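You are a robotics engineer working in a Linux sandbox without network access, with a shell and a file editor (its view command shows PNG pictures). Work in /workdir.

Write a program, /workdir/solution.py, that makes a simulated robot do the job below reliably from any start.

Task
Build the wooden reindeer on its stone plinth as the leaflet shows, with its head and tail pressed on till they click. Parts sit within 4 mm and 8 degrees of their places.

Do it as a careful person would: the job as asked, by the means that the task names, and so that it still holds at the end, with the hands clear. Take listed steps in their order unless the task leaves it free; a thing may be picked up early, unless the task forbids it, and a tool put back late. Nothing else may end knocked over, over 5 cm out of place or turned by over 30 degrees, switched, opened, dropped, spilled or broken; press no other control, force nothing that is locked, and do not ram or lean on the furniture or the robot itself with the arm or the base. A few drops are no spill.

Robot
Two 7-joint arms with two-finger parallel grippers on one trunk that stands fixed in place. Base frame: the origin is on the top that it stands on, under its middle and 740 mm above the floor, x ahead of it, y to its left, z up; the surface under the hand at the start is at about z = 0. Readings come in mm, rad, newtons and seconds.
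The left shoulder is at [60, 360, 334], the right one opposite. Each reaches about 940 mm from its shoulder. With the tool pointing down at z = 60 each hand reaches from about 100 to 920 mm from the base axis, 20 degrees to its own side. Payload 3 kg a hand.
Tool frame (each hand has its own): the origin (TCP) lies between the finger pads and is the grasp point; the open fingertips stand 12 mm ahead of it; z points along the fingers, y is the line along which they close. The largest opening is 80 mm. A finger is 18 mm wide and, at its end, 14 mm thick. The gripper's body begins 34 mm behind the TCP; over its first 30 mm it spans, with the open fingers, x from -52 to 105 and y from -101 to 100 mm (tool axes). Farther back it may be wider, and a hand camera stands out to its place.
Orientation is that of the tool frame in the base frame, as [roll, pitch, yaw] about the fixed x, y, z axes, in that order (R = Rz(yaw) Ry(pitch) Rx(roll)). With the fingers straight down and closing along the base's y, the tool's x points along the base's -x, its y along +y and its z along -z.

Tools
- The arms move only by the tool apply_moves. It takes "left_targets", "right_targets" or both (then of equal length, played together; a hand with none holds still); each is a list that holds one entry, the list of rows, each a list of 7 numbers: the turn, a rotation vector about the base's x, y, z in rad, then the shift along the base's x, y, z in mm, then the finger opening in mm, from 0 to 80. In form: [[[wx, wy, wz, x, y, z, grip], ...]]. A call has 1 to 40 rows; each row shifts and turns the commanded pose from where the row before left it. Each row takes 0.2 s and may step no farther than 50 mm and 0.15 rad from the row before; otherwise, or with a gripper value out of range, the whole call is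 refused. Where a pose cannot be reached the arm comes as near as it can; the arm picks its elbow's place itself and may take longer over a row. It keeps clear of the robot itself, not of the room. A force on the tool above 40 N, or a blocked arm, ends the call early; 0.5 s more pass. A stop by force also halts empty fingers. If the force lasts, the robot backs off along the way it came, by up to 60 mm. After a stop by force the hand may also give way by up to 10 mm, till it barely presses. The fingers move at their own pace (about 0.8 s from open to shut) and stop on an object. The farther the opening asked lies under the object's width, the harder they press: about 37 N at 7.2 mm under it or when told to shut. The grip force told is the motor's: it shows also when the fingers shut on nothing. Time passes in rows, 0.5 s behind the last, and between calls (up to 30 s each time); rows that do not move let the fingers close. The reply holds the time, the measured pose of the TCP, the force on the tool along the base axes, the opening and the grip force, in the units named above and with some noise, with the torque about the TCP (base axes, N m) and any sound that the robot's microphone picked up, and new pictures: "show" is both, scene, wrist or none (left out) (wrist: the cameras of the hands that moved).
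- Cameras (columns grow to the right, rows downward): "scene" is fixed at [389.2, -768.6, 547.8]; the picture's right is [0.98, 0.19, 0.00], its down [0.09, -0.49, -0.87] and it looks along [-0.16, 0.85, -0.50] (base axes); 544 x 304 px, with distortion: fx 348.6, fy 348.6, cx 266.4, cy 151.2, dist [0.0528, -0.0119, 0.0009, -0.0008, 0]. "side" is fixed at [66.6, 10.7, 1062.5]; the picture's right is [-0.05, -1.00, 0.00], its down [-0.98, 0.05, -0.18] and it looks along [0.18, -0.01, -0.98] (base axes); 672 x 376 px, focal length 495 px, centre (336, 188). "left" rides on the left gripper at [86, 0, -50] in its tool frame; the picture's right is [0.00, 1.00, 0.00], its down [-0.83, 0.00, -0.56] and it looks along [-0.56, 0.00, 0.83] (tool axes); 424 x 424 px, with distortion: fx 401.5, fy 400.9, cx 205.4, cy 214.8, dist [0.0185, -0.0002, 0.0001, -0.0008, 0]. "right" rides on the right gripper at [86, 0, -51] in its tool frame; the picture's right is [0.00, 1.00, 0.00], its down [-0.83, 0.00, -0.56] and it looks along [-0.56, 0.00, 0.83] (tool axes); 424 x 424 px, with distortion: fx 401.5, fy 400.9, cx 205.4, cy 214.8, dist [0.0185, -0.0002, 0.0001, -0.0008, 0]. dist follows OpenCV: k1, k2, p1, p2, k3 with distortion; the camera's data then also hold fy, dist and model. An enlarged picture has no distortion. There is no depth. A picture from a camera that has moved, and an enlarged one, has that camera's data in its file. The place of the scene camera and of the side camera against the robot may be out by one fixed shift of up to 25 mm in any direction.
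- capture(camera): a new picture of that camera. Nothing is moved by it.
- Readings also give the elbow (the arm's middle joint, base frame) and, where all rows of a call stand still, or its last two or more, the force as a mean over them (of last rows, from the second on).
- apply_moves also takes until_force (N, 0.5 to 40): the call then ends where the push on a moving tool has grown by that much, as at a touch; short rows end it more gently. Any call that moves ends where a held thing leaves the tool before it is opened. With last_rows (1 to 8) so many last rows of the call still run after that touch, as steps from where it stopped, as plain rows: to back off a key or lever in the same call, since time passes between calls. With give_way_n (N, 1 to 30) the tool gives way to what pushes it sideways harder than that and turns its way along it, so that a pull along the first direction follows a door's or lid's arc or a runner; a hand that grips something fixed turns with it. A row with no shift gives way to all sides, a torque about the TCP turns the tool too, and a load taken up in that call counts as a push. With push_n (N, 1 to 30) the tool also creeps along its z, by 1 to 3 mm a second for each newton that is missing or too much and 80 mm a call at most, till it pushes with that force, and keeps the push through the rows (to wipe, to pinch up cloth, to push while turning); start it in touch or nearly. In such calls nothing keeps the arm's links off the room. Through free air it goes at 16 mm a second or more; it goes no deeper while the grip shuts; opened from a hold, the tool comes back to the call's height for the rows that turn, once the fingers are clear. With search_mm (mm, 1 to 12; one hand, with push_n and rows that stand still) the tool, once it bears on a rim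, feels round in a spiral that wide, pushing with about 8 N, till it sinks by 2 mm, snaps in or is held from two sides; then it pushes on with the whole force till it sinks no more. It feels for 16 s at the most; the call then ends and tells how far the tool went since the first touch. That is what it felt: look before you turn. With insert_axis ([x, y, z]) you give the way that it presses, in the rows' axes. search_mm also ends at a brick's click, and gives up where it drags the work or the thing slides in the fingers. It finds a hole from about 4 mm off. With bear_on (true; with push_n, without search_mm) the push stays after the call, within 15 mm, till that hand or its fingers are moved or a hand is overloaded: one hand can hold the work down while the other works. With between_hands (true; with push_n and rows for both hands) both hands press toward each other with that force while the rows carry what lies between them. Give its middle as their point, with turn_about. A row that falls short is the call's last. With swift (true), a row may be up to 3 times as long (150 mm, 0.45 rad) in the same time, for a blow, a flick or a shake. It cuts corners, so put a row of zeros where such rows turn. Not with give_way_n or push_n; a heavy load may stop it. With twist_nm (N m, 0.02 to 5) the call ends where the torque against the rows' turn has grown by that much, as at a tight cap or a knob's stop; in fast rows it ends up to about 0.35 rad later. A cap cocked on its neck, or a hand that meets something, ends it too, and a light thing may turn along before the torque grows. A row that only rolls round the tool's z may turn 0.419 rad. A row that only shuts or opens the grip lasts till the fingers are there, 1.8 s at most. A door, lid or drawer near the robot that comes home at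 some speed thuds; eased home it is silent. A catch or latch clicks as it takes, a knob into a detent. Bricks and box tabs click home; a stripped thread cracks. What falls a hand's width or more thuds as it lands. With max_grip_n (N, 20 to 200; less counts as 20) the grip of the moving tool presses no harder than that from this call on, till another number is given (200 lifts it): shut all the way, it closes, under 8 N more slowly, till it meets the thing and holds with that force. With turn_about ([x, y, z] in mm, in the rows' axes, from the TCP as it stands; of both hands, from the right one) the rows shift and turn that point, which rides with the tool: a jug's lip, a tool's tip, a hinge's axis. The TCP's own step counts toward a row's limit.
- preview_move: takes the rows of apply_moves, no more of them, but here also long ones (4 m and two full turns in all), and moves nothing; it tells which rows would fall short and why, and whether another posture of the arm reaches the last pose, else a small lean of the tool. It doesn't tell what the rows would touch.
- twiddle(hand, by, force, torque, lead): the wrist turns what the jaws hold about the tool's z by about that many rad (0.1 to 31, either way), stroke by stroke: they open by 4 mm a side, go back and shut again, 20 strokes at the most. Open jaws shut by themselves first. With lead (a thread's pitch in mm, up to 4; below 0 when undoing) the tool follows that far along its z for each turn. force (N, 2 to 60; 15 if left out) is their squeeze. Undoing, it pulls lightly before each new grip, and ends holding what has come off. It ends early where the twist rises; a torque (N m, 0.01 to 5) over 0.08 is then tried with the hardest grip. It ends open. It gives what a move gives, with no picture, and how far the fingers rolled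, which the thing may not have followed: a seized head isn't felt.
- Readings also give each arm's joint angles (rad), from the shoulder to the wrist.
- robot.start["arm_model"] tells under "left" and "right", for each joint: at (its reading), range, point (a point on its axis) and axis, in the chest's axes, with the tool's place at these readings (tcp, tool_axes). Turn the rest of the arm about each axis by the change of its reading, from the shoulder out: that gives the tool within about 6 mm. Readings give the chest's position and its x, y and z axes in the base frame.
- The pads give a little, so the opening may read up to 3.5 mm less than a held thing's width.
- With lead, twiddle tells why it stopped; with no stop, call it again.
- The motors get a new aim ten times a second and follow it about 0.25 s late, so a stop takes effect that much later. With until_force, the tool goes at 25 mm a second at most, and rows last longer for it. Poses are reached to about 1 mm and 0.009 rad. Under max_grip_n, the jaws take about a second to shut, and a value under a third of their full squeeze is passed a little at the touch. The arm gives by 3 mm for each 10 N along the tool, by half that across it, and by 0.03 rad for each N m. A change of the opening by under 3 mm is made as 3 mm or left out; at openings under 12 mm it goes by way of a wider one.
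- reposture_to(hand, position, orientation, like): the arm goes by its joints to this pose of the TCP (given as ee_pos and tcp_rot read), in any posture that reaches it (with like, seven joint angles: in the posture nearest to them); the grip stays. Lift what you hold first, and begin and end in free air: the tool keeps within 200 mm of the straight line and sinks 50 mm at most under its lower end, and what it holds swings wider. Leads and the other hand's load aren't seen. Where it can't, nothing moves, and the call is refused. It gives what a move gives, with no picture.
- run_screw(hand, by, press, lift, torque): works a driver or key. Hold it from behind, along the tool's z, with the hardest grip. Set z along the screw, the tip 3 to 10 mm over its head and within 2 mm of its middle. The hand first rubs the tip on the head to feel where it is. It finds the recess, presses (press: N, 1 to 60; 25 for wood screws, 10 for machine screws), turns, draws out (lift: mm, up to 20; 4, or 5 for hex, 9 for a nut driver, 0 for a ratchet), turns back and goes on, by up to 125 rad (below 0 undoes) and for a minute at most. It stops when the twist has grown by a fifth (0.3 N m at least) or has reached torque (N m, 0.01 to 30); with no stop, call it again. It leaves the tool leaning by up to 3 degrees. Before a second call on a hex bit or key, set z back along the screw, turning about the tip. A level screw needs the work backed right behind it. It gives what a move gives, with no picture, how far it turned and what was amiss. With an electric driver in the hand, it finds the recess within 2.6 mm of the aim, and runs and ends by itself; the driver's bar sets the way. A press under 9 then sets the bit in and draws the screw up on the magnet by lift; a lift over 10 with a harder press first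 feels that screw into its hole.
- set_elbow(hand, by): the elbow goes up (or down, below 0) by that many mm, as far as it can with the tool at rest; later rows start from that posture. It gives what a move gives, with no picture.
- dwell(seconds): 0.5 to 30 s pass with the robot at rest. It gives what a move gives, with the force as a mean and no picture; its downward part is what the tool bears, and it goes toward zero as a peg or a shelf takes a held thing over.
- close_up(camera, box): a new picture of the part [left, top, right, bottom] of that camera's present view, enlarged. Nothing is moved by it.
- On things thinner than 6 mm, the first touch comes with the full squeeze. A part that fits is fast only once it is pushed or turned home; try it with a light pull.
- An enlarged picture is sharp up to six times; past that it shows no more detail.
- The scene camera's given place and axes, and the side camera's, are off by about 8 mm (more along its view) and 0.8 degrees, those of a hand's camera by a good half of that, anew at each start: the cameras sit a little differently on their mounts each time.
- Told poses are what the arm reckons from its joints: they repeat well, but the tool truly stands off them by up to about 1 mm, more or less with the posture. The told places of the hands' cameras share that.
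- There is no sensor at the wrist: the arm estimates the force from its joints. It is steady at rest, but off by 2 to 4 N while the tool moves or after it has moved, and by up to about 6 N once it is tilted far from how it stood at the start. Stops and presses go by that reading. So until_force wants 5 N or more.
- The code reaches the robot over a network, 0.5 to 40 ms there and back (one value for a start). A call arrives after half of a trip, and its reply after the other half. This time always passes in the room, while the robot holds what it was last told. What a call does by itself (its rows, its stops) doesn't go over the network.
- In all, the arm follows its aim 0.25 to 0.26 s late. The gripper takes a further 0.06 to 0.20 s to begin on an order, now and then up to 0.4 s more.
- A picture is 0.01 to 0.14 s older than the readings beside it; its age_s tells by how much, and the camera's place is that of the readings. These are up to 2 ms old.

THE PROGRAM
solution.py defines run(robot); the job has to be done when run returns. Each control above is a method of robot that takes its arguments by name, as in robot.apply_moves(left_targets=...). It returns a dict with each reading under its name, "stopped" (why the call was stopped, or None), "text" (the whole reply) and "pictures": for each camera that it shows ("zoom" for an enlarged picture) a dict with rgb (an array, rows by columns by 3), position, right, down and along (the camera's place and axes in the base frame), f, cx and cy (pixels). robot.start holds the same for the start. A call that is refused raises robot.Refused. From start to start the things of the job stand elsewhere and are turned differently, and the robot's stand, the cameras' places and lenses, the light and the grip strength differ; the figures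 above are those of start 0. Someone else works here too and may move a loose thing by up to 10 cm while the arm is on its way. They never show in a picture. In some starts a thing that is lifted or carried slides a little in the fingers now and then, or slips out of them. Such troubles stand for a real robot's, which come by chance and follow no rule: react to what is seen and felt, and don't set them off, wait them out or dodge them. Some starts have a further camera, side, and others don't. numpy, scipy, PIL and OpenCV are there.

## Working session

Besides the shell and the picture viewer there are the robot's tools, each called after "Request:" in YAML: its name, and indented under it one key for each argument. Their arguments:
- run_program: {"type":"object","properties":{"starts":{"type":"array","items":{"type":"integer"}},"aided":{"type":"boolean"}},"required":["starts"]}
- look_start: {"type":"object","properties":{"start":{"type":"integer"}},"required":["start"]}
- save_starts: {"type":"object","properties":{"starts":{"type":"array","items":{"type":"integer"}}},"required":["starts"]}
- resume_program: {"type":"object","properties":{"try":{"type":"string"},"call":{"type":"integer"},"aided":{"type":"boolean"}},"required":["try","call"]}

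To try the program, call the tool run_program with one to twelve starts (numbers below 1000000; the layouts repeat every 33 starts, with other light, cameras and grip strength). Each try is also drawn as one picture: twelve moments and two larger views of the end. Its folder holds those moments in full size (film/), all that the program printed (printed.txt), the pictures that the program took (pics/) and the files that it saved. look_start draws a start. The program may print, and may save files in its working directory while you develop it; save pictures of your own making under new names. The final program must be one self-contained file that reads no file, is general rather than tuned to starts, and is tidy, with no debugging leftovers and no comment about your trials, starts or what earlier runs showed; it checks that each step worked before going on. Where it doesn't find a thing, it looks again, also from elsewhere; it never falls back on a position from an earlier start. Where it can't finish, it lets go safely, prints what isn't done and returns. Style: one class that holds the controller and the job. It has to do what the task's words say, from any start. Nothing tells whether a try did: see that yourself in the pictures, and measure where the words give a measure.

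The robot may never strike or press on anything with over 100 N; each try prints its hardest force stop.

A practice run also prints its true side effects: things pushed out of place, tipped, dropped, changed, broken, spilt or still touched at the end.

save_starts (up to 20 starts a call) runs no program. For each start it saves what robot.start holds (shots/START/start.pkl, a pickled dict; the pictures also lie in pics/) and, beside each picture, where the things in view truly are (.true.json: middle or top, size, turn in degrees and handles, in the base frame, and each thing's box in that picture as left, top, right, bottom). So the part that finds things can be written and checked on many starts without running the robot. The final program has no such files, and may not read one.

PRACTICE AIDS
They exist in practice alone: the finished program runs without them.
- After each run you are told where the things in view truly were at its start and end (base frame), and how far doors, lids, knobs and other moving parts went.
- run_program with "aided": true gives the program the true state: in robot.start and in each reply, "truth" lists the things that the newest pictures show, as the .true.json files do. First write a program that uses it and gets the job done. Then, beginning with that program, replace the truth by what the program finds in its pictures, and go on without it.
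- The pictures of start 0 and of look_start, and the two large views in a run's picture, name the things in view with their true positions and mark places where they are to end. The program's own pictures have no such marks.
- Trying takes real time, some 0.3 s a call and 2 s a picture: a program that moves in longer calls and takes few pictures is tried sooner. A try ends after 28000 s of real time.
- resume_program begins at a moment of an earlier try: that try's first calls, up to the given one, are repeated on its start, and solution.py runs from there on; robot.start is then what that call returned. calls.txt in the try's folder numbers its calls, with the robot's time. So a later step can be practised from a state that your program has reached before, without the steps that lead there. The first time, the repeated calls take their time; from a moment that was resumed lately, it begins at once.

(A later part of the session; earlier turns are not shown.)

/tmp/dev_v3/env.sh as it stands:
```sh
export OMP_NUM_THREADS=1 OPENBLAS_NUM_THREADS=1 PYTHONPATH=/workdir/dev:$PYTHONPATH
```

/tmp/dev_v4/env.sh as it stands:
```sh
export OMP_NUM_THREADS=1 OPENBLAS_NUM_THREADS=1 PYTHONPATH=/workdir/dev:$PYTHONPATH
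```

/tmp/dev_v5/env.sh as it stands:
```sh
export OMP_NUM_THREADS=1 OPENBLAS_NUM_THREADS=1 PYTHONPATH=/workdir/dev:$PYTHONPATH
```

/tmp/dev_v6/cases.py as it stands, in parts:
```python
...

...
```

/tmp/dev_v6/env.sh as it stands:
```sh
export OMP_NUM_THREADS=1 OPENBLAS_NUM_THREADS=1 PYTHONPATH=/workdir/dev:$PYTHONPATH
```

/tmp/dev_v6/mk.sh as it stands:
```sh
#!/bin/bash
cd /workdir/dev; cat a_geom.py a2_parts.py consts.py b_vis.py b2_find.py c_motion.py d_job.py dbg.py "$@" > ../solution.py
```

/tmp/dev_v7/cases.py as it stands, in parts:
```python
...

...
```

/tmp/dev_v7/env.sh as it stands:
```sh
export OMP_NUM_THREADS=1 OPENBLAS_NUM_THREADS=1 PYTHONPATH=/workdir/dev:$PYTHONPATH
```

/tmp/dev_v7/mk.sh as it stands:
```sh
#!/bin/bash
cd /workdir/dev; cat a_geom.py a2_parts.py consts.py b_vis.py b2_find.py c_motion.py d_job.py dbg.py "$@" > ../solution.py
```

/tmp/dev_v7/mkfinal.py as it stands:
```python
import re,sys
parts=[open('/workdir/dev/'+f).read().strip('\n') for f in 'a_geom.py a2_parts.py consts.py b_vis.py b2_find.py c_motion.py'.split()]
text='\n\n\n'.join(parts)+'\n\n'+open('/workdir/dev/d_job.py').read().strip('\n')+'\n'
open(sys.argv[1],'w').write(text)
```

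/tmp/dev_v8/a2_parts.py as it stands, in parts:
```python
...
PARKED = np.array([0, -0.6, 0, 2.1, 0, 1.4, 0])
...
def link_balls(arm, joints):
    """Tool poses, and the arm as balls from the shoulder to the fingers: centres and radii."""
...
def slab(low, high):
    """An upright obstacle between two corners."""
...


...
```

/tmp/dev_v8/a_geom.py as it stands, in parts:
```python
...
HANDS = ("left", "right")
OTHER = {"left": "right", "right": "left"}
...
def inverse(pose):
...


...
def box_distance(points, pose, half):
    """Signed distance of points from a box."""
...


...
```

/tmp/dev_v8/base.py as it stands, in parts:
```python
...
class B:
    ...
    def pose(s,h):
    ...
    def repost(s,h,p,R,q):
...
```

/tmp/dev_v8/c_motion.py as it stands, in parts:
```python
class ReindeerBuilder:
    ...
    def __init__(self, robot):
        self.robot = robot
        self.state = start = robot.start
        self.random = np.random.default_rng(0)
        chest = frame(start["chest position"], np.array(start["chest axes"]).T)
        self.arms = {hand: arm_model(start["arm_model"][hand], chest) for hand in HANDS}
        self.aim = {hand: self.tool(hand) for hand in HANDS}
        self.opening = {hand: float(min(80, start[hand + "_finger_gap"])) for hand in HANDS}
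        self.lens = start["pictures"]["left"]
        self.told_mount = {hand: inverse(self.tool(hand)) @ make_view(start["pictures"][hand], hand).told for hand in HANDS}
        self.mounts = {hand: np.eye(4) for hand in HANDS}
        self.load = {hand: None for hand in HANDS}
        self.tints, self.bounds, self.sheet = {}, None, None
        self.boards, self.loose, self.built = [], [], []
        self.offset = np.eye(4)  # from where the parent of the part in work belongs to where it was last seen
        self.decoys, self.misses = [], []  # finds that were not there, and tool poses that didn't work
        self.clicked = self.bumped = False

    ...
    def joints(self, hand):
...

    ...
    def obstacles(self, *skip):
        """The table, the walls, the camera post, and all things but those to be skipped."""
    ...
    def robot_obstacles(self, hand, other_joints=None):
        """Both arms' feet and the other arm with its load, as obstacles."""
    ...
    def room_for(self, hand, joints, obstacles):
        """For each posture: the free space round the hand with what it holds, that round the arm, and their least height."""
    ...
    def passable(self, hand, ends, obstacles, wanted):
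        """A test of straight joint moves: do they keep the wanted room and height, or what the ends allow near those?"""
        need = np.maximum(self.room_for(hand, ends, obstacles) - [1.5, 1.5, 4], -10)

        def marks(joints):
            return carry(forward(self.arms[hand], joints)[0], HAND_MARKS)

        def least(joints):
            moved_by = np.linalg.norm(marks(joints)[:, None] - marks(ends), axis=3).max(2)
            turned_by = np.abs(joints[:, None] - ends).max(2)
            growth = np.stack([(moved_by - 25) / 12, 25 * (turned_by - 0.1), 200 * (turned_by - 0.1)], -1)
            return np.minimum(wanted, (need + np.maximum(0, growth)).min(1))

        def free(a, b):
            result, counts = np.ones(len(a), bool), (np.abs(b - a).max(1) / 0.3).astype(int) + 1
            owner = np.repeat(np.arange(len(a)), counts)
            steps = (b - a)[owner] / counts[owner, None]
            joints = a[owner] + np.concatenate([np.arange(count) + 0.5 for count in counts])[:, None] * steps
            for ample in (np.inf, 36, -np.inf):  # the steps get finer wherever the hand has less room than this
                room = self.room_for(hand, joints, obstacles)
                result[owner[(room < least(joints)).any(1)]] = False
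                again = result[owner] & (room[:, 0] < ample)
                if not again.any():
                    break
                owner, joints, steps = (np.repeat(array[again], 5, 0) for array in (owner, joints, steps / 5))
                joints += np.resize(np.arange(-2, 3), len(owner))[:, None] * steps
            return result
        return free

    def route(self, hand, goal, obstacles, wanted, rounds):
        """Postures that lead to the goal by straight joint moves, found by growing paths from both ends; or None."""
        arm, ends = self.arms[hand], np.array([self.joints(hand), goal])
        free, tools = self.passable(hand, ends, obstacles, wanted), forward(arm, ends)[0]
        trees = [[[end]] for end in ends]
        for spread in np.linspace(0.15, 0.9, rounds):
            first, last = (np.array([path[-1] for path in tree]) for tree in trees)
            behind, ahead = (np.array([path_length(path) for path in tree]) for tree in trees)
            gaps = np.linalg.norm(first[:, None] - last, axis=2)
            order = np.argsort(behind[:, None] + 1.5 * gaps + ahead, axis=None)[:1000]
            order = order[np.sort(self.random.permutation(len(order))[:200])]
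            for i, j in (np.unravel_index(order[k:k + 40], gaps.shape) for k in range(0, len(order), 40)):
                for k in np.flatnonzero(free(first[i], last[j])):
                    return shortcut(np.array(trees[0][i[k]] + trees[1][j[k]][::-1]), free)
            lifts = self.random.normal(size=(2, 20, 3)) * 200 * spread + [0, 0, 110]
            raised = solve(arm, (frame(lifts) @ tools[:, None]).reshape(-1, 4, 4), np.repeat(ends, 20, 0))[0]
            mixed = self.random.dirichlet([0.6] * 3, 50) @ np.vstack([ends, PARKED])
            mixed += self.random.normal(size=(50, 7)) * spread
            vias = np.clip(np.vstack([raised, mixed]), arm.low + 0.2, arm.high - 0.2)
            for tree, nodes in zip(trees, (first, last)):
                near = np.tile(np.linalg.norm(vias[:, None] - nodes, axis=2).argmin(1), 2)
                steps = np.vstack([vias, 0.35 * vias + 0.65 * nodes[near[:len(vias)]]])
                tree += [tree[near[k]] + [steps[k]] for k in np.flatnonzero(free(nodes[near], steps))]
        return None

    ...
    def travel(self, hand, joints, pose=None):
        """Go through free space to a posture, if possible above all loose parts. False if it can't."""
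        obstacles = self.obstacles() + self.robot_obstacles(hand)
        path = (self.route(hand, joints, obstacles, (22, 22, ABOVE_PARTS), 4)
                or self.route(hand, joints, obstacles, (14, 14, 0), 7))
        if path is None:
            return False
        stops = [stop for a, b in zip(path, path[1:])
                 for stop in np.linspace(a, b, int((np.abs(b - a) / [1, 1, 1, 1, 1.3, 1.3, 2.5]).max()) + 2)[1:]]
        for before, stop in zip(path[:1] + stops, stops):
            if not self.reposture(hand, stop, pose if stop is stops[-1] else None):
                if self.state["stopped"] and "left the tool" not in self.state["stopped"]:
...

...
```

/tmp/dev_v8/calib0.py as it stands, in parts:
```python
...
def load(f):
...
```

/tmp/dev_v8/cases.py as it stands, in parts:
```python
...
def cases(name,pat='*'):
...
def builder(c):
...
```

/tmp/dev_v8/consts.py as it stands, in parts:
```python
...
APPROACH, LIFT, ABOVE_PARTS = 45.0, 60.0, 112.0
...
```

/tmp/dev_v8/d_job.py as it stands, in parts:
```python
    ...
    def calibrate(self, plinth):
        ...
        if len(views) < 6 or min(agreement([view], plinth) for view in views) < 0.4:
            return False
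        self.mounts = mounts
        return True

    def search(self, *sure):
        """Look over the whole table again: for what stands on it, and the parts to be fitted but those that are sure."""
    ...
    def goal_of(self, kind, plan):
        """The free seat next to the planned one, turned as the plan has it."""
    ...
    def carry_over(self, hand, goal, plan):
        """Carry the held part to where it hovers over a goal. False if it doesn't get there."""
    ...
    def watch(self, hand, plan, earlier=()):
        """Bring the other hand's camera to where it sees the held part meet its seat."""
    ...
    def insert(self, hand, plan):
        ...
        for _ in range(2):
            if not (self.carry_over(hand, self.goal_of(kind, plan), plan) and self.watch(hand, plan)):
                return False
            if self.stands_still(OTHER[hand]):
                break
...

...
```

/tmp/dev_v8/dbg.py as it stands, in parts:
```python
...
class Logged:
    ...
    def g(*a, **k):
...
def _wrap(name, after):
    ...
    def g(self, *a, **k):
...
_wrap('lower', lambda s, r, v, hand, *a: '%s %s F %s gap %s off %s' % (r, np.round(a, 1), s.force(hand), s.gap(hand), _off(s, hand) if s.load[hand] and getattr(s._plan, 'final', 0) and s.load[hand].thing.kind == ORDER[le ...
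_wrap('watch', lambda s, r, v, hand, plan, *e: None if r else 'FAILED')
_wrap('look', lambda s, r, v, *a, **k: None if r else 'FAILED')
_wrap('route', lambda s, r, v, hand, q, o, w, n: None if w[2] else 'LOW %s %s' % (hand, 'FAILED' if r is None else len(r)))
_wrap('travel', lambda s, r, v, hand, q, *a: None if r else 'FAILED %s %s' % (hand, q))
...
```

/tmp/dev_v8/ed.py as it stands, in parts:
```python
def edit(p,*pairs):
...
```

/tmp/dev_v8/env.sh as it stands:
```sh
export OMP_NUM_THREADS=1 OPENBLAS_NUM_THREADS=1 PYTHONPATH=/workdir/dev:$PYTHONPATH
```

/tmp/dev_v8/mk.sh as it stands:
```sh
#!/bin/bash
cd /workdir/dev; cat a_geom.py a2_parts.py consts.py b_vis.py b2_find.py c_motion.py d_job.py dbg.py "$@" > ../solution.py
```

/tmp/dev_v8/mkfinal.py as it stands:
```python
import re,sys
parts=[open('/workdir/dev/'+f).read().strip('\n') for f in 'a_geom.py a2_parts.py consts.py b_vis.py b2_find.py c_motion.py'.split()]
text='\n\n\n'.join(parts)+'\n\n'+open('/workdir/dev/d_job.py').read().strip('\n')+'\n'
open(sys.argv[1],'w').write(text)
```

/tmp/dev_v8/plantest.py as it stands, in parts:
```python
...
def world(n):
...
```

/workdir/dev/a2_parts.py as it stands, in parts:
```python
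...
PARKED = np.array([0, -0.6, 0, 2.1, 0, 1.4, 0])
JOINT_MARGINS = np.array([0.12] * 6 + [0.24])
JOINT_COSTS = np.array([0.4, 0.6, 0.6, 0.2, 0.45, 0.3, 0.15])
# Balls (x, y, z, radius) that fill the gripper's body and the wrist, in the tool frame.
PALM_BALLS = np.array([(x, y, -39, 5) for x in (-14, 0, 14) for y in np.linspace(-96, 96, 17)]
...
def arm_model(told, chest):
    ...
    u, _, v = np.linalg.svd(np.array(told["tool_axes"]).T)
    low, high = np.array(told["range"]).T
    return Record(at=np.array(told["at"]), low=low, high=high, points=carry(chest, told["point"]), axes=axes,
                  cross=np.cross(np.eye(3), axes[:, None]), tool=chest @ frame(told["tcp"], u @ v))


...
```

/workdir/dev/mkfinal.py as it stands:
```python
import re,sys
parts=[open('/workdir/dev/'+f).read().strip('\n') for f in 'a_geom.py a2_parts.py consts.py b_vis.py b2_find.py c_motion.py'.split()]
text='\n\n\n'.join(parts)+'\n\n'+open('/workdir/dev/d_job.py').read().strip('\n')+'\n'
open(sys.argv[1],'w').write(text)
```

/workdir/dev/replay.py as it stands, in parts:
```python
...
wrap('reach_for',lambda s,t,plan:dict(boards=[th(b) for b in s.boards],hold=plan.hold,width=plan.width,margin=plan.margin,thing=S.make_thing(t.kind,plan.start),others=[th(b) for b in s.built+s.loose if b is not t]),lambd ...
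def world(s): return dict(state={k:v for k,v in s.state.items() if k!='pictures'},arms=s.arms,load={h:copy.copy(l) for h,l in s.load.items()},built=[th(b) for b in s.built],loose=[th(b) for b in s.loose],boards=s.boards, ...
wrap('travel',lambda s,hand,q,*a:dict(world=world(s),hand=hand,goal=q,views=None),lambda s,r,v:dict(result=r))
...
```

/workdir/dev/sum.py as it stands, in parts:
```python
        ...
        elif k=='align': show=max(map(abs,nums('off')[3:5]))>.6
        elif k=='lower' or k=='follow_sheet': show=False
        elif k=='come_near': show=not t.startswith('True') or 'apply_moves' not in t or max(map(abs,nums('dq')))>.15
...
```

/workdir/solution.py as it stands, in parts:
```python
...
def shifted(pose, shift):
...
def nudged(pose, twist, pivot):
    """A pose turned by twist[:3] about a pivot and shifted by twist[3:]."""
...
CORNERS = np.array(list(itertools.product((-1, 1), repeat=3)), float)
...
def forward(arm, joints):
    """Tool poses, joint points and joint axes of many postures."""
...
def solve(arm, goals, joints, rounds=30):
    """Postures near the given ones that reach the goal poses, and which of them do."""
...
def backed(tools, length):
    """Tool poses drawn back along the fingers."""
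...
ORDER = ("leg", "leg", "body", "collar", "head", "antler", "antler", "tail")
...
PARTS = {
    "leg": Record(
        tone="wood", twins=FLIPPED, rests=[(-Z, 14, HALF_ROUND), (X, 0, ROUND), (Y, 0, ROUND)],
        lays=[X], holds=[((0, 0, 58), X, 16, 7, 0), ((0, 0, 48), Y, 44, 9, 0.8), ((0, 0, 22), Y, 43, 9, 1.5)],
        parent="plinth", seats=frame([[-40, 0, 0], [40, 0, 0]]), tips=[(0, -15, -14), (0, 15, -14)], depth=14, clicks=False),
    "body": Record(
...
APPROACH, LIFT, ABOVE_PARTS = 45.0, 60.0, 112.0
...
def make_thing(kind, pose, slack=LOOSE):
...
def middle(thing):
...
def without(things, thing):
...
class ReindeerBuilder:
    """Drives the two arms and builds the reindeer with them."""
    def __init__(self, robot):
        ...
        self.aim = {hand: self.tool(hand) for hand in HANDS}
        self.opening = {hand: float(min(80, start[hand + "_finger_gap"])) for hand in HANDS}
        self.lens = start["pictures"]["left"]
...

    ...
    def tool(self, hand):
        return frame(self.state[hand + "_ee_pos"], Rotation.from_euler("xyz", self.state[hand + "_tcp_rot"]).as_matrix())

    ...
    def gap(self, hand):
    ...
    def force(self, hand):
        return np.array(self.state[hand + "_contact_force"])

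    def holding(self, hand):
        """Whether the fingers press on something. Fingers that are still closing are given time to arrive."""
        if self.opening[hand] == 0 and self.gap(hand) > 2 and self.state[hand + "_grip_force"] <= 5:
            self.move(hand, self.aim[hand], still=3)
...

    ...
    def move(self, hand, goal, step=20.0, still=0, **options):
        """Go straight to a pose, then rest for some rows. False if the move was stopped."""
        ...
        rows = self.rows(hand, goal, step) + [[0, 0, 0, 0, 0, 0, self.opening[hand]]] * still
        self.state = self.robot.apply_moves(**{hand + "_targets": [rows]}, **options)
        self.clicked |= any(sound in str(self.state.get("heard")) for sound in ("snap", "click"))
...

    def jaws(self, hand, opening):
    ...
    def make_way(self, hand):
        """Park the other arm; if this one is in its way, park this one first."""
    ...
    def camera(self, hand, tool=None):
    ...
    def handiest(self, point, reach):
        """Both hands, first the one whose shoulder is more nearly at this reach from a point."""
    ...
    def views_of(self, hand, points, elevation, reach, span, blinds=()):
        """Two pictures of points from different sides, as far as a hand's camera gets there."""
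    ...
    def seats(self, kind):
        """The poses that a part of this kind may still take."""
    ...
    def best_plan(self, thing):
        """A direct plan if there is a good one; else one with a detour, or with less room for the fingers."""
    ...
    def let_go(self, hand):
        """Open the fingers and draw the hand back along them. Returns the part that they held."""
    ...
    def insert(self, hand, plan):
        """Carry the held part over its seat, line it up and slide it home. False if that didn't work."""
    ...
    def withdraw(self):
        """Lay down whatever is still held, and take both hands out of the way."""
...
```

```bash
cd /workdir && . dev/env.sh && cat > /tmp/t29.py <<'E'
import pickle,glob,numpy as np
np.set_printoptions(suppress=True,precision=2,linewidth=200)
rows=[]
for f in sorted(glob.glob('/workdir/runs/0*/log.pkl')):
    run=f.split('/')[-2]
    if int(run[:3])<15: continue
    try: log=pickle.load(open(f,'rb'))
    except Exception: continue
    for i,(n,k,r) in enumerate(log):
        if n=='reposture_to' and isinstance(r,dict) and not r['stopped']:
            rows.append((run,i,k['hand'],np.array(k['like']),np.array(r[k['hand']+'_joint angles'])))
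pickle.dump(rows,open('/tmp/repost.pkl','wb')); print(len(rows))
E
timeout 550 python /tmp/t29.py; python - <<'E'
import pickle,numpy as np
np.set_printoptions(suppress=True,precision=2,linewidth=200)
rows=pickle.load(open('/tmp/repost.pkl','rb'))
L=np.array([r[3] for r in rows]); G=np.array([r[4] for r in rows]); D=G-L
D2=D.copy(); 
# the shoulder singularity: q1 and q3 trade off when q2 is near 0
dev=np.maximum.reduce([np.abs(D[:,0])*np.abs(np.sin(L[:,1])),np.abs(D[:,1]),np.abs(D[:,3])])
print(np.percentile(dev,[50,90,99,99.9,100]))
for k in np.argsort(-dev)[:40]: print(rows[k][0],rows[k][1],rows[k][2][0],L[k],D[k])
E
```

```text
8841
[0.   0.01 0.04 0.14 0.47]
019_start203 717 l [-0.09 -1.12 -0.34  2.31  0.38  1.93 -0.95] [-0.53  0.12  0.19 -0.04  0.15  0.19 -0.35]
019_start203 460 l [ 0.43 -1.52  0.27  2.6   0.29  1.98 -0.62] [ 0.43  0.09 -0.1   0.02 -0.14 -0.09  0.36]
020_start202 351 l [-0.53  1.21  0.98  2.75  2.37  1.76 -1.04] [ 0.31 -0.39 -0.06  0.05  0.37  0.25  0.33]
020_start202 352 l [-0.47  1.26  0.83  2.76  2.24  1.84 -1.06] [ 0.4  -0.37 -0.09  0.05  0.42  0.32  0.33]
018_start179 634 l [-0.38  1.09  0.72  2.86  2.26  2.01 -0.98] [ 0.37 -0.26 -0.08  0.05  0.38  0.25  0.3 ]
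019_start200 428 r [ 1.37 -1.24 -0.51  2.4  -0.13  1.81  0.29] [-0.27  0.12  0.09  0.01  0.13 -0.02 -0.22]
026_start346 357 l [ 0.73 -1.6   0.43  2.9   0.44  1.37  0.74] [ 0.24  0.09 -0.12  0.02 -0.22 -0.09  0.22]
016_start134 324 r [ 2.74 -1.53 -0.78  2.92 -1.2   2.21  1.85] [-0.21  0.19  0.09  0.02  0.07 -0.25 -0.1 ]
019_start200 311 r [ 2.61 -1.45 -0.42  2.76 -0.93  2.26  1.68] [-0.14  0.05  0.04  0.02  0.02 -0.11 -0.09]
016_start134 323 r [ 2.66 -1.4  -0.52  2.72 -0.99  2.23  1.73] [-0.14  0.07  0.05  0.02  0.03 -0.12 -0.08]
019_start200 117 l [-1.6  -1.27  1.38  2.92  1.44  2.49 -0.96] [ 0.02  0.12 -0.03  0.01 -0.04 -0.11  0.02]
023_start260 434 r [ 2.24 -1.58 -0.49  2.89 -0.95  1.91  1.03] [-0.12  0.05  0.03  0.01  0.04 -0.1  -0.07]
019_start200 312 r [ 2.68 -1.44 -0.74  2.92 -1.16  2.1   1.82] [-0.12  0.1   0.06  0.01  0.04 -0.13 -0.05]
023_start252 532 r [ 2.1  -1.46 -0.12  2.72 -0.78  2.09  1.2 ] [-0.12  0.01  0.03  0.01  0.03 -0.08 -0.08]
019_start203 946 l [ 2.44 -1.09 -0.36  2.73 -0.68  2.18  1.08] [-0.12  0.03  0.08  0.01  0.02 -0.06 -0.08]
022_start247 83 l [ 2.43 -1.2  -1.04  2.91 -1.25  1.68  1.64] [-0.07  0.1   0.05  0.01  0.05 -0.11 -0.03]
016_start134 422 r [ 2.42 -1.34 -0.49  2.89 -0.98  1.96  1.63] [-0.1   0.05  0.05  0.01  0.03 -0.09 -0.05]
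016_start134 421 r [ 1.91 -1.25 -0.45  2.55 -0.24  1.74  1.26] [-0.1   0.04  0.04  0.01  0.05 -0.02 -0.08]
019_start203 1054 l [ 2.45 -1.08 -0.26  2.57 -0.65  2.34  0.99] [-0.11  0.01  0.06  0.01  0.   -0.06 -0.09]
019_start203 920 l [ 2.48 -1.09 -0.18  2.68 -0.47  2.3   1.15] [-0.11  0.01  0.07  0.01  0.   -0.04 -0.09]
026_start313 76 l [ 2.21 -1.16 -0.66  2.76 -0.98  1.69  1.38] [-0.1   0.07  0.06  0.01  0.05 -0.08 -0.05]
026_start346 78 l [ 2.4  -1.01 -1.1   2.92 -1.32  1.43  1.68] [-0.06  0.09  0.06  0.01  0.05 -0.1  -0.02]
026_start313 77 l [ 2.4  -1.02 -1.12  2.92 -1.34  1.44  1.68] [-0.07  0.09  0.06  0.01  0.05 -0.1  -0.03]
022_start247 81 l [ 2.36 -1.17 -0.97  2.89 -1.14  1.69  1.55] [-0.08  0.09  0.06  0.01  0.05 -0.1  -0.04]
018_start189 218 l [-1.55 -0.66  1.33  2.92  1.26  1.54 -2.49] [ 0.05  0.09 -0.06  0.01 -0.04 -0.09  0.02]
024_start293 135 l [-1.57 -0.67  1.33  2.92  1.26  1.55 -2.5 ] [ 0.05  0.09 -0.06  0.01 -0.04 -0.08  0.02]
019_start200 310 r [ 1.85 -1.29 -0.29  2.63 -0.75  1.98  1.32] [-0.09  0.02  0.03  0.01  0.03 -0.06 -0.06]
019_start203 955 l [ 2.41 -1.08 -0.14  2.76 -0.45  2.17  1.15] [-0.1   0.01  0.07  0.01  0.01 -0.04 -0.08]
023_start252 533 r [ 2.15 -1.24 -0.04  2.92 -0.59  1.79  1.53] [-0.09 -0.01  0.07  0.01  0.04 -0.05 -0.06]
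023_start260 92 l [-1.54 -0.59  1.26  2.92  1.19  1.48 -2.48] [ 0.06  0.09 -0.07  0.01 -0.04 -0.08  0.02]
019_start203 929 l [ 2.38 -0.94 -0.17  2.61 -0.51  2.18  1.06] [-0.11  0.01  0.07  0.01  0.01 -0.04 -0.07]
019_start203 956 l [ 1.67 -0.99 -0.36  2.36 -0.53  1.87  1.05] [-0.1   0.03  0.05  0.01  0.04 -0.04 -0.06]
019_start203 1047 l [ 2.6  -0.83 -0.39  2.74 -0.52  1.97  1.31] [-0.11  0.03  0.1   0.01  0.02 -0.04 -0.07]
022_start247 79 l [ 2.23 -1.08 -0.83  2.86 -0.92  1.69  1.4 ] [-0.09  0.08  0.07  0.01  0.06 -0.08 -0.06]
019_start203 1046 l [ 2.46 -0.94 -0.26  2.76 -0.33  1.98  1.15] [-0.1   0.01  0.08  0.01  0.02 -0.03 -0.07]
023_start252 531 r [ 1.43 -1.29 -0.11  2.62 -0.61  1.89  0.87] [-0.08  0.    0.03  0.01  0.03 -0.04 -0.05]
019_start203 947 l [ 2.53 -0.82 -0.34  2.74 -0.52  1.95  1.26] [-0.11  0.02  0.09  0.01  0.02 -0.04 -0.06]
024_start293 458 r [ 2.15 -1.21  0.03  2.85 -0.65  1.96  0.56] [-0.08 -0.    0.05  0.01  0.02 -0.04 -0.06]
019_start203 921 l [ 2.5  -0.83 -0.3   2.76 -0.5   1.95  1.25] [-0.11  0.02  0.09  0.01  0.02 -0.03 -0.06]
019_start203 1019 l [ 1.68 -0.98 -0.29  2.41 -0.24  1.86  1.09] [-0.09  0.02  0.05  0.    0.03 -0.01 -0.06]
```

```bash
cd /workdir && . dev/env.sh && cat > /tmp/t30.py <<'E'
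from cases import *
np.set_printoptions(suppress=True,precision=2,linewidth=200)
c=[c for c in cases('travel','026_start346')][-1]; b=builder(c)
rows=pickle.load(open('/tmp/repost.pkl','rb'))
L=np.array([r[3] for r in rows]); G=np.array([r[4] for r in rows]); D=G-L; H=np.array([r[2] for r in rows])
dev=np.maximum.reduce([np.abs(D[:,0])*np.abs(np.sin(L[:,1])),np.abs(D[:,1]),np.abs(D[:,3])])
def feats(Q):
    out=np.zeros((len(Q),8))
    for h in HANDS:
        m=H==h; t,ce,ra=link_balls(b.arms[h],Q[m])
        post=box_distance(ce,*slab([-200,-25,0],[15,25,1500])[:2])-ra
        own=np.linalg.norm(ce[:,9:,None]-ce[:,None,:5],axis=3)-ra[9:,None]-ra[:5]
        feet=np.min([box_distance(ce[:,5:],p,hf)-s-ra[5:] for p,hf,s in b.feet()],0)
        head=box_distance(ce,*slab([-250,-150,780],[120,150,1500])[:2])-ra
        out[m]=np.c_[post.min(1),post.argmin(1),own.min((1,2)),own.min(2).argmin(1)+9,feet.min(1),feet.argmin(1)+5,head.min(1),ce[:,5:7,2].min(1)]
    return out
A,B=feats(L),feats(G)
for k in np.argsort(-dev)[:26]: print('%.2f'%dev[k],H[k][0],L[k][[0,1,3]],A[k].round().astype(int),B[k].round().astype(int))
for lo,hi in ((0,.6),(.6,.8),(.8,1),(1,1.2),(1.2,1.4),(1.4,1.7)):
    m=(np.abs(L[:,1])>=lo)&(np.abs(L[:,1])<hi); print(lo,hi,m.sum(),np.percentile(dev[m],[50,90,99,100]))
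E
python /tmp/t30.py; grep -h "best_plan" runs/01[5-9]*/trace.txt runs/02*/trace.txt | python -c "
import sys,re,numpy as np
np.set_printoptions(suppress=True,precision=2)
Q=[]
for l in sys.stdin:
    m=re.search(r' q \[([^\]]*)\] \[([^\]]*)\]',l)
    if m: Q+=[[float(x) for x in g.split()] for g in m.groups()]
Q=np.array(Q); print(len(Q)); print(np.percentile(Q,[0,.5,2,50,98,99.5,100],axis=0))"
```

```text
0.47 l [-0.09 -1.12  2.31] [208   1 194  24 262   5 218 527] [119   6 204  27 275   5 108 569]
0.42 l [ 0.43 -1.52  2.6 ] [142  19  81  27 185  28  51 417] [142  19  94  27 185  28  52 451]
0.39 l [-0.53  1.21  2.75] [129  14  77   9  88  11 407 361] [130  11  80   9  94  13 287 483]
0.38 l [-0.47  1.26  2.76] [121  14  78   9  58  11 406 342] [121  14  81   9  65  13 304 459]
0.33 l [-0.38  1.09  2.86] [125  18  56   9  19  11 399 395] [124  18  60   9  25  13 287 476]
0.26 r [ 1.37 -1.24  2.4 ] [237  23 159  27 247   6 156 481] [237  23 171  27 257  27 137 522]
0.24 l [ 0.73 -1.6   2.9 ] [ 68  19  81  23 159  26 102 378] [ 69  19  91  23 159  26 103 415]
0.21 r [ 2.74 -1.53  2.92] [ 25  18  37  19  94  24 188 368] [ 24  18  39  19  94  24 189 434]
0.14 r [ 2.61 -1.45  2.76] [ 66  18  39  24 138  24  91 425] [ 66  18  44  24 137  24  95 445]
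0.14 r [ 2.66 -1.4   2.72] [ 42  18  55  24 149  24  93 434] [ 42  18  62  24 150  24  94 458]
0.12 l [-1.6  -1.27  2.92] [ 77   5  10  11  55  24 229 394] [ 79   5  10  11  54  24 194 434]
0.12 r [ 2.24 -1.58  2.89] [ 96  23  15  24 113  24 139 378] [ 97  23  20  24 114  24 139 398]
0.12 r [ 2.68 -1.44  2.92] [ 21  18  38  19  96  24 186 399] [ 21  18  39  19  96  24 186 435]
0.12 r [ 2.1  -1.46  2.72] [127  18  68  24 164  24  84 444] [128  18  72  24 164  24  84 448]
0.10 l [ 2.44 -1.09  2.73] [ 39  14  44  24 128  27 110 532] [ 38  14  50  24 128  27 109 545]
0.10 l [ 2.43 -1.2   2.91] [ 25  14  30  10  99  24 275 446] [ 24  14  32  10  99  24 262 480]
0.10 r [ 2.42 -1.34  2.89] [ 39  18  47  24 109  24 145 454] [ 39  18  53  19 109  24 147 471]
0.10 r [ 1.91 -1.25  2.55] [ 92  23 106  27 200  27  51 482] [ 92  23 111  27 199  27  51 497]
0.10 l [ 2.45 -1.08  2.57] [ 52  14  72  27 170  27  39 543] [ 54  14  77  27 171  27  40 549]
0.10 l [ 2.48 -1.09  2.68] [ 83  14  33  27 119  27  81 543] [ 83  14  40  27 120  27  82 550]
0.10 l [ 2.21 -1.16  2.76] [ 51  14  92  24 156  24 159 490] [ 51  14  98  24 156  24 159 513]
0.09 l [ 2.4  -1.01  2.92] [ 20  14  23  12 106  12 275 495] [ 20  14  26  10 105  12 262 524]
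0.09 l [ 2.4  -1.02  2.92] [ 23  14  22  12 105  12 280 490] [ 23  14  24  12 103  12 268 520]
0.09 l [ 2.36 -1.17  2.89] [ 34  14  41  10  95  24 263 462] [ 34  14  44  10  95  24 252 493]
0.09 l [-1.55 -0.66  2.92] [117   6  16  11  52  19 109 565] [128   6  18  11  52  19 112 587]
0.09 l [-1.57 -0.67  2.92] [118   6  16  11  52  19 110 563] [128   6  17  11  51  19 111 585]
0 0.6 6771 [0.   0.01 0.02 0.09]
0.6 0.8 1668 [0.   0.01 0.03 0.09]
0.8 1 225 [0.01 0.04 0.08 0.09]
1 1.2 116 [0.01 0.08 0.29 0.47]
1.2 1.4 39 [0.03 0.13 0.39 0.39]
1.4 1.7 22 [0.04 0.21 0.39 0.42]
996
[[-1.78 -0.9  -1.65  0.48 -2.6  -0.17 -3.42]
 [-0.89 -0.46 -0.88  0.82 -2.42 -0.08 -3.32]
 [-0.28 -0.26 -0.16  1.04 -1.76  0.04 -3.23]
 [ 0.62  0.41  0.24  2.26 -0.07  0.69 -0.54]
 [ 1.12  1.19  0.78  2.82  1.56  1.82  1.5 ]
 [ 1.25  1.29  1.46  2.87  2.16  2.04  1.73]
 [ 1.51  1.54  2.02  2.92  2.36  2.15  1.83]]
```

```bash
cd /workdir && . dev/env.sh && cd dev && python - <<'E'
from ed import edit
edit('a2_parts.py',
('''JOINT_MARGINS = np.array([0.12] * 6 + [0.24])
''','''JOINT_MARGINS = np.array([0.12] * 6 + [0.24])
BACK_LEAN = -1.12  # leaning farther back than this, an arm doesn't keep its elbow where it is asked to
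'''),
('''    low, high = np.array(told["range"]).T
''','''    low, high = np.array(told["range"]).T
    low[1] = max(low[1], BACK_LEAN)
'''))
edit('c_motion.py',
('''        self.load = {hand: None for hand in HANDS}
''','''        self.load = {hand: None for hand in HANDS}
        self.trails = {hand: [] for hand in HANDS}  # the postures that each arm has come through, the latest first
'''),
('''        need = np.maximum(self.room_for(hand, ends, obstacles) - [1.5, 1.5, 4], -10)
''','''        need = self.room_for(hand, ends, obstacles) - [1.5, 1.5, 4]
'''),
('''(need + np.maximum(0, growth)).min(1))''','''(need + np.maximum(0, growth) * np.maximum(1, -need / 10)).min(1))'''),
('''    def route(self, hand, goal, obstacles, wanted, rounds):
        """Postures that lead to the goal by straight joint moves, found by growing paths from both ends; or None."""
''','''    def route(self, hand, goal, obstacles, wanted, rounds, trail=()):
        """Postures that lead to the goal by straight joint moves, or None.

        Paths are grown from both ends, and from a trail that leads back from the start as far as that is free.
        """
'''),
('''        trees = [[[end]] for end in ends]
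''','''        back = np.array([ends[0], *trail])
        reach = np.cumprod(free(back[:-1], back[1:])).sum() if trail else 0
        trees = [[list(back[:k + 1]) for k in range(reach + 1)], [[ends[1]]]]
'''),
('''(14, 14, 0), 7))''','''(14, 14, 0), 7, self.trails[hand]))'''),
('''                return False
        return True

    def park(''','''                return False
            self.trails[hand] = [self.joints(hand), *self.trails[hand][:15]]
        return True

    def park('''))
edit('d_job.py',
('''            if not (self.carry_over(hand, self.goal_of(kind, plan), plan) and self.watch(hand, plan)):
                return False
''','''            goal = self.goal_of(kind, plan)
            if not self.carry_over(hand, goal, plan):
                return False
            if not self.watch(hand, plan):
                self.misses.append((hand, goal @ inverse(self.load[hand].grip)))
                return False
'''))
edit('dbg.py',("lambda s, r, v, hand, q, o, w, n: None","lambda s, r, v, hand, q, o, w, n, *t: None"),
("_wrap('watch', lambda s, r, v, hand, plan, *e: None if r else 'FAILED')","_wrap('watch', lambda s, r, v, hand, plan, *e: 'ok %d %s' % (len(e), s.joints(OTHER[hand])) if r else 'FAILED %d' % len(e))"))
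edit('sum.py',("        elif k=='lower' or","        elif k=='watch': show='FAILED' in t or bool(re.search(r'\\(\\d\\ds',t))\n        elif k=='lower' or"))
edit('replay.py',("decoys=list(s.decoys))","decoys=list(s.decoys),trails=dict(getattr(s,'trails',{h:[] for h in S.HANDS})))"))
E
./mk.sh; cat > /tmp/t31.py <<'E'
from cases import *
np.set_printoptions(suppress=True,precision=2,linewidth=200)
cs=[c for c in cases('travel','026_start346') if c.hand=='left' and c.call>=372]
trail=[np.array(q) for q in ([0.97,-1.51,0.314,2.92,0.225,1.283,0.953],[0.654,-1.497,0.236,2.491,0.278,1.681,0.726],[0.052,-0.599,-0.103,2.154,0.295,1.721,0.23],[-0.208,0.374,0.168,2.615,1.381,1.772,0.18])]
for c in cs[:2]:
    b=builder(c); h='left'; obs=b.obstacles()+b.robot_obstacles(h)
    for arm in b.arms.values(): arm.low[1]=BACK_LEAN
    for wanted,n,tr in (((22,22,ABOVE_PARTS),4,()),((14,14,0),7,()),((14,14,0),7,trail)):
        res=[b.route(h,PARKED,obs,wanted,n,tr) for _ in range(4)]
        print(c.call,wanted,len(tr),[r and len(r) for r in res])
        for r in filter(None,res[:1]):
            print(np.concatenate([b.room_for(h,np.linspace(a,d,12),obs)[:,1] for a,d in zip(r,r[1:])]).round())
E
python /tmp/t31.py
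```

```text
372 (22, 22, 112.0) 0 [3, 3, 3, 3]
[-41. -23.  -4.  16.  36.  40.  40.  40.  40.  40.  40.  40.  40.  40.  40.  40.  40.  40.  40.  40.  40.  40.  40.  40.]
372 (14, 14, 0) 0 [3, 3, 4, 3]
[-41. -27. -13.   3.  18.  24.  34.  28.  23.  27.  40.  40.  40.  40.  40.  40.  40.  40.  40.  40.  40.  40.  40.  40.]
372 (14, 14, 0) 4 [4, 4, 4, 4]
[-41. -37. -32. -28. -23. -18. -13.  -7.  -2.   4.  10.  16.  16.  32.  31.  30.  25.  24.  31.  40.  40.  40.  40.  40.  40.  40.  40.  40.  40.  40.  40.  40.  40.  40.  40.  40.]
373 (22, 22, 112.0) 0 [2, 2, 2, 2]
[-41. -20.   3.  26.  23.  38.  36.  39.  40.  40.  40.  40.]
373 (14, 14, 0) 0 [2, 2, 2, 2]
[-41. -20.   3.  26.  23.  38.  36.  39.  40.  40.  40.  40.]
373 (14, 14, 0) 4 [2, 2, 2, 2]
[-41. -20.   3.  26.  23.  38.  36.  39.  40.  40.  40.  40.]
```

```bash
cd /workdir && . dev/env.sh && cat dev/plantest.py dev/data.py; ls shots | wc -l
```

```text
import sys,time; sys.path.insert(0,'/workdir/dev')
from data import *
def world(n):
    st=pickle.load(open(f'/workdir/shots/{n}/start.pkl','rb'))
    b=ReindeerBuilder(Record(start=st)); b.robot.log=[]
    st=dict(st)
    for h in HANDS: st[h+'_joint angles']=PARKED
    b.state=st
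    for t in truth(n).values():
        m=MODELS[t['kind']]; R=turn(Z,t['yaw'])@turn(Y,t['tilt']); c=np.array(t['centre'])
        if t['kind']=='board': c[2]=9
        th=make_thing(t['kind'],frame(c-R@m.centre,R))
        if t['tilt']>20: th.pose[2,3]-=carry(th.pose,m.corners)[:,2].min()
        {'board':b.boards,'plinth':b.built}.get(t['kind'],b.loose).append(th)
    b.offset=np.eye(4)
    for kinds in (('leg','body'),('antler','head')):
        ps=np.array([middle(t) for t in b.loose if t.kind in kinds and t.pose[2,3]>15 and t.pose[2,2]>.9])
        if len(b.boards)<2 and not any(box_distance(ps.mean(0)*[1,1,0],*boxes_of(x)[0][:2])<5 for x in b.boards): b.boards.append(make_thing('board',frame([340,ps[:,1].mean(),18])))
    ls=[t for f in glob.glob(f'/workdir/shots/{n}/pics/*.true.json') for t in json.load(open(f))['things'] if 'leaflet' in t['name']][0]
    b.sheet=make_thing('sheet',frame([ls['centre'][0]-96,ls['centre'][1],0]))
    left=564 if ls['centre'][1]<260 else 610 if ls['centre'][1]<300 else 664 if ls['centre'][1]<400 else 762
    b.bounds=Record(far=660 if n==29 else 718,left=left,right=left-1200)
    return b
if __name__=='__main__':
  for n in map(int,sys.argv[1:]):
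    b=world(n); s=''; t0=time.time()
    for kind in ORDER:
        thing=min((t for t in b.loose if t.kind==kind),key=lambda t:t.pose[2,2])
        for _ in range(3):
            r=b.best_plan(thing)
            if r is None or r.cost>4 or not r.final or _: s+=' %s:'%kind[:2]+('NONE' if r is None else '%s%.1f(%.0f,%.0f)%s'%(r.hand[0].upper(),r.cost,angle((r.start@r.hold)[:3,2],-Z),angle((r.goal@r.hold)[:3,2],-Z),'' if r.final else '->%s'%r.goal[:2,3].round()))+('' if r is None or r.margin==6 else 'TIGHT')
            if r is None or r.final: break
            thing.pose=r.goal
        b.loose=[t for t in b.loose if t is not thing]; b.built.append(make_thing(kind,r.goal@inverse(r.twin) if r and r.final else b.seats(kind)[0]))
    print(n,s,'%.0fs'%(time.time()-t0),flush=True)
import pickle,glob,json,sys,re
sys.path.insert(0,'/workdir')
from solution import *
import solution as S
np.set_printoptions(suppress=True,precision=2,linewidth=200)
NAMES={'stone plinth':'plinth','leg pair':'leg','reindeer body':'body','red collar':'collar','antler':'antler','reindeer head':'head','white tail':'tail','second reindeer parts board':'board','first reindeer parts board':'board'}
def truth(n):
    th={}
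    for f in glob.glob(f'/workdir/shots/{n%33}/pics/*.true.json'):
        for t in json.load(open(f))['things']:
            if t['name'] in NAMES: th[(t['name'],tuple(t['centre']))]=dict(t,kind=NAMES[t['name']])
    return th
def surveys():
    for d in sorted(glob.glob('/workdir/runs/009_start*')+glob.glob('/workdir/runs/010_start*')):
        n=int(d.split('start')[1]); vs=[]
        for v in pickle.load(open(d+'/views.pkl','rb')):
            p=v['told']
            w=make_view(dict(rgb=v['rgb'],right=p[:3,0],down=p[:3,1],along=p[:3,2],position=p[:3,3],f=v['f'],cx=v['centre'][0],cy=v['centre'][1]),v['hand'])
            w.blinds=[(hand_shape(g,m>1.5),t,m) for g,t,m in v['blinds']]; vs.append(w)
        th=truth(n)
        for c in pickle.load(open(d+'/log.pkl','rb')):
            if isinstance(c[2],dict) and 'truth' in c[2]:
                for t in c[2]['truth']:
                    if t['name'] in NAMES: th[(t['name'],tuple(t['centre']))]=dict(t,kind=NAMES[t['name']])
        yield n,d,vs,list(th.values())
def draw(view,things,s=1.0,col=(255,255,0)):
    im=cv2.resize(view.rgb[...,::-1],None,fx=s,fy=s,interpolation=cv2.INTER_CUBIC)
    for t in things:
        l=outline(view,t.model,t.pose,[(o.model,o.pose,-.2) for o in things if o is not t])
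        for u in l.pixels: cv2.circle(im,tuple(np.round(((u+.5)*s-.5)*16).astype(int)),6,col,-1,cv2.LINE_AA,4)
    return im
def save(ims,cols,out='/tmp/m.png'):
    ims=list(ims); ims+=[np.zeros_like(ims[0])]*(-len(ims)%cols)
    cv2.imwrite(out,np.vstack([np.hstack(ims[k:k+cols]) for k in range(0,len(ims),cols)]))
def calibrated():
    cal={c[0]:c for c in pickle.load(open('/tmp/cal.pkl','rb'))}
    for n,d,vs,th in surveys():
        c=cal[n]
        for v,p in zip(vs,c[1]): v.pose=p
        yield n,vs,th,c[2],make_thing('plinth',c[3]),[make_thing('board',b) for b in c[4]],Record(**c[5])
33
```

```bash
cd /workdir && . dev/env.sh && cat > dev/dryrun.py <<'E'
"""Kinematic dry run of all moves of the job, without pictures."""
import sys,time; sys.path.insert(0,'/workdir/dev')
from plantest import *
S._p=lambda *a: None
class Ref(Exception): pass
class Fake:
    Refused=Ref; log=[]
    def __init__(s,b): s.b=b; s.q={h:PARKED.copy() for h in HANDS}; s.gap={h:80. for h in HANDS}; s.width=0
    def reply(s):
        r=dict(stopped=None,text='',time_s=0)
        for h in HANDS:
            t=forward(s.b.arms[h],s.q[h][None])[0][0]
            r.update({h+'_ee_pos':t[:3,3],h+'_tcp_rot':Rotation.from_matrix(t[:3,:3]).as_euler('xyz'),h+'_joint angles':s.q[h].copy(),h+'_finger_gap':s.gap[h] or s.width,h+'_grip_force':30*(s.gap[h]==0),h+'_contact_force':[0,0,0]})
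        return r
    def reposture_to(s,hand,position,like,orientation): s.q[hand]=np.array(like); return s.reply()
    def preview_move(s,**k): return dict(text='')
    def apply_moves(s,**k):
        h='left' if 'left_targets' in k else 'right'; t=s.b.aim[h]; arm=copy.copy(s.b.arms[h]); arm.low=arm.low-.1; arm.high=arm.high+.1
        for row in k[h+'_targets'][0]:
            t=nudged(t,np.array(row[:6]),t[:3,3]); s.q[h]=solve(arm,t[None],s.q[h][None])[0][0]; s.gap[h]=row[6]
        return s.reply()
S._draw=lambda *a: None
ReindeerBuilder.snap=lambda s,h,*a: Record(pose=s.camera(h))
for arg in sys.argv[2:]:
    n=int(arg); flip=sys.argv[1]=='flip'
    b=world(n); b.robot=f=Fake(b); b.state=f.reply(); b.aim={h:b.tool(h) for h in HANDS}; notes=[]; t0=time.time()
    if flip:
        ch=b.choice
        b.choice=lambda kind,seats: ch(kind,seats) if kind!='body' else seats[[np.abs(seats-ch(kind,seats)).sum((1,2)).argmax()]]
    def check(name,fn,*a):
        t=time.time(); r=fn(*a)
        if not r or time.time()-t>12: notes.append('%s:%s%s(%.0fs)'%(kind[:2],name,'' if r else '!',time.time()-t))
        return r
    for kind in ORDER:
        thing=min((t for t in b.loose if t.kind==kind),key=lambda t:t.pose[2,2]); done=False
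        for attempt in range(5):
            h=b.handiest(middle(thing),330)[0]; b.make_way(h)
            check('inspect',lambda: len(b.views_of(h,middle(thing)+0.3*thing.model.radius*CORNERS,58,250,100,without(b.loose+b.built,thing)))==2)
            plan=b._plan=b.best_plan(thing)
            if plan is None: notes.append(kind[:2]+':NOPLAN'); break
            h=plan.hand; thing.pose=plan.start; b.make_way(h); b.jaws(h,plan.width+2*plan.margin); grasp=thing.pose@plan.hold
            if not check('near',b.come_near,h,plan.pick_joints[0],backed(grasp,APPROACH)): b.misses.append((h,grasp)); continue
            b.move(h,grasp); f.width=plan.width; b.jaws(h,0); b.loose=without(b.loose,thing)
            b.load[h]=Record(thing=thing,opening=plan.width+8,grip=inverse(plan.hold)); b.move(h,shifted(grasp,plan.lift))
            ok=check('carry',b.carry_over,h,plan.goal,plan); tool=plan.goal@plan.hold
            if ok and plan.final:
                ok=check('watch',b.watch,h,plan)
                if ok:
                    first=Record(pose=b.camera(OTHER[h])); b.move(h,shifted(tool,(PARTS[kind].depth+9)*Z))
                    check('watch2',b.watch,h,plan,[first])
                else: b.misses.append((h,tool))
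            if not ok:
                b.load[h]=None; b.jaws(h,40); thing.pose=plan.start; b.loose.append(thing); continue
            b.move(h,tool); t=b.let_go(h)
            if plan.final: b.built.append(make_thing(kind,plan.goal@inverse(plan.twin))); done=True; break
            thing=make_thing(kind,plan.goal); b.loose.append(thing)
        if not done:
            notes.append(kind[:2]+':UNDONE'); b.loose=without(b.loose,thing); b.built.append(make_thing(kind,b.seats(kind)[0]))
    b.withdraw(); kind='en'
    for h in HANDS: check('park',b.park,h)
    print(n,' '.join(notes),'%.0fs'%(time.time()-t0),flush=True)
E
cp solution.py /tmp/sol_dry.py; timeout 500 python dev/dryrun.py same 16
```

```text
Traceback (most recent call last):
  File "/workdir/dev/dryrun.py", line 42, in <module>
    if not check('near',b.come_near,h,plan.pick_joints[0],backed(grasp,APPROACH)): b.misses.append((h,grasp)); continue
           ~~~~~^^^^^^^^^^^^^^^^^^^^^^^^^^^^^^^^^^^^^^^^^^^^^^^^^^^^^^^^^^^^^^^^^
  File "/workdir/dev/dryrun.py", line 31, in check
    t=time.time(); r=fn(*a)
                     ~~^^^^
  File "/workdir/solution.py", line 2236, in g
    text = after(self, r, [v for v in self._views[n0:] if v], *a, **k)
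  File "/workdir/solution.py", line 2279, in <lambda>
    _wrap('come_near', lambda s, r, v, hand, q, p: '%s %s last %s dq %s' % (r, hand, s.robot.log[-1][0], (s.joints(hand) - q)))
                                                                                     ~~~~~~~~~~~^^^^
IndexError: list index out of range
```

```bash
cd /workdir && . dev/env.sh && python dev/mkfinal.py /workdir/solution.py && (timeout 560 python dev/dryrun.py flip 16 > /tmp/dry_f16.txt 2>&1 & timeout 560 python dev/dryrun.py same 16; wait; cat /tmp/dry_f16.txt)
```

```text
16 le:watch2(15s) 86s
16 le:watch2(16s) an:watch2(19s) 115s
```

```bash
cd /workdir && . dev/env.sh && (nohup python dev/dryrun.py same $(seq 0 32) > /tmp/dry_same.txt 2>&1 &) ; (nohup python dev/dryrun.py flip $(seq 0 32) > /tmp/dry_flip.txt 2>&1 &) ; sleep 570; cat /tmp/dry_same.txt /tmp/dry_flip.txt
```

```text
0 le:watch2(12s) 84s
1  112s
2 le:watch2(35s) he:watch2(19s) ta:watch2!(42s) 171s
3 ta:NOPLAN ta:UNDONE 105s
4  78s
0 le:watch2(12s) 92s
1  124s
2 le:watch2(34s) 108s
3 ta:NOPLAN ta:UNDONE 106s
4  83s
```

```bash
while pgrep -f dryrun.py >/dev/null; do sleep 10; done; echo same; cat /tmp/dry_same.txt; echo flip; cat /tmp/dry_flip.txt
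```

```text
Still running in the background as job /tmp/bash_jobs.1000/d58be5e04e9d (pid 29801).
```

```bash
pgrep -af "dryrun" | cut -c1-90; echo same; cat /tmp/dry_same.txt; echo flip; cat /tmp/dry_flip.txt
```

```text
same
0 le:watch2(12s) 84s
1  112s
2 le:watch2(35s) he:watch2(19s) ta:watch2!(42s) 171s
3 ta:NOPLAN ta:UNDONE 105s
4  78s
5 ta:watch(15s) ta:watch2(23s) 107s
6 an:watch2(22s) 88s
7 ta:watch2!(30s) 120s
8  73s
9  86s
10  71s
11 le:watch2(21s) 111s
12 le:watch(23s) le:watch2(28s) ta:watch2(20s) 151s
13 le:watch2(18s) 82s
14  90s
15 ta:watch2(21s) 99s
16 le:watch2(14s) 73s
17  75s
18  126s
19  66s
20 an:watch2(20s) 89s
21 an:watch2(16s) 82s
22 ta:watch2(15s) 80s
flip
0 le:watch2(12s) 92s
1  124s
2 le:watch2(34s) 108s
3 ta:NOPLAN ta:UNDONE 106s
4  83s
5  68s
6 an:watch2(22s) 84s
/workdir/solution.py:1902: UserWarning: Gimbal lock detected. Setting third angle to zero since it is not possible to uniquely determine all angles.
  if np.isfinite(cost[0]) and self.travel(hand, joints[0, 2], shifted(tool, plan.height * Z)):
7  72s
8  78s
9  87s
10  70s
11 le:watch2(21s) an:watch2(19s) 141s
12 le:watch(23s) le:watch2(29s) an:watch2(21s) 158s
13 le:watch2(18s) an:watch2(18s) 94s
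14  92s
15  83s
16 le:watch2(14s) an:watch2(17s) 99s
17  82s
18  107s
19  64s
20  84s
21  63s
22  67s
23 le:watch2(26s) ta:watch2(23s) 126s
24  62s
```

```bash
for i in $(seq 56); do kill -0 29781 2>/dev/null || kill -0 29784 2>/dev/null || break; sleep 10; done; tail -n +24 /tmp/dry_same.txt; echo flip; tail -n +28 /tmp/dry_flip.txt
```

```text
23 le:watch2(26s) an:watch2(21s) 125s
24  63s
25  73s
26 le:watch2(16s) 92s
27 le:watch2(15s) 92s
28  79s
29 an:watch2(14s) 117s
flip
25  90s
26 le:watch2(17s) 85s
27 le:watch2(15s) an:watch2(28s) 111s
28 an:watch2(37s) ta:watch2(19s) 124s
29  100s
30  70s
```

```bash
for i in $(seq 56); do kill -0 29781 2>/dev/null || kill -0 29784 2>/dev/null || break; sleep 10; done; tail -n +24 /tmp/dry_same.txt; echo flip; tail -n +28 /tmp/dry_flip.txt
```

```text
23 le:watch2(26s) an:watch2(21s) 125s
24  63s
25  73s
26 le:watch2(16s) 92s
27 le:watch2(15s) 92s
28  79s
29 an:watch2(14s) 117s
30 ta:watch(20s) ta:watch2(26s) 108s
/workdir/solution.py:1902: UserWarning: Gimbal lock detected. Setting third angle to zero since it is not possible to uniquely determine all angles.
  if np.isfinite(cost[0]) and self.travel(hand, joints[0, 2], shifted(tool, plan.height * Z)):
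31  74s
32  85s
flip
25  90s
26 le:watch2(17s) 85s
27 le:watch2(15s) an:watch2(28s) 111s
28 an:watch2(37s) ta:watch2(19s) 124s
29  100s
30  70s
31  97s
32  74s
```

```bash
cd /workdir && . dev/env.sh && cp -r dev /tmp/dev_v9 && ./dev/mk.sh && python -c "
import sys; sys.path.insert(0,'/workdir'); import solution; print(solution.ATTEMPTS)"
```

```text
24
```

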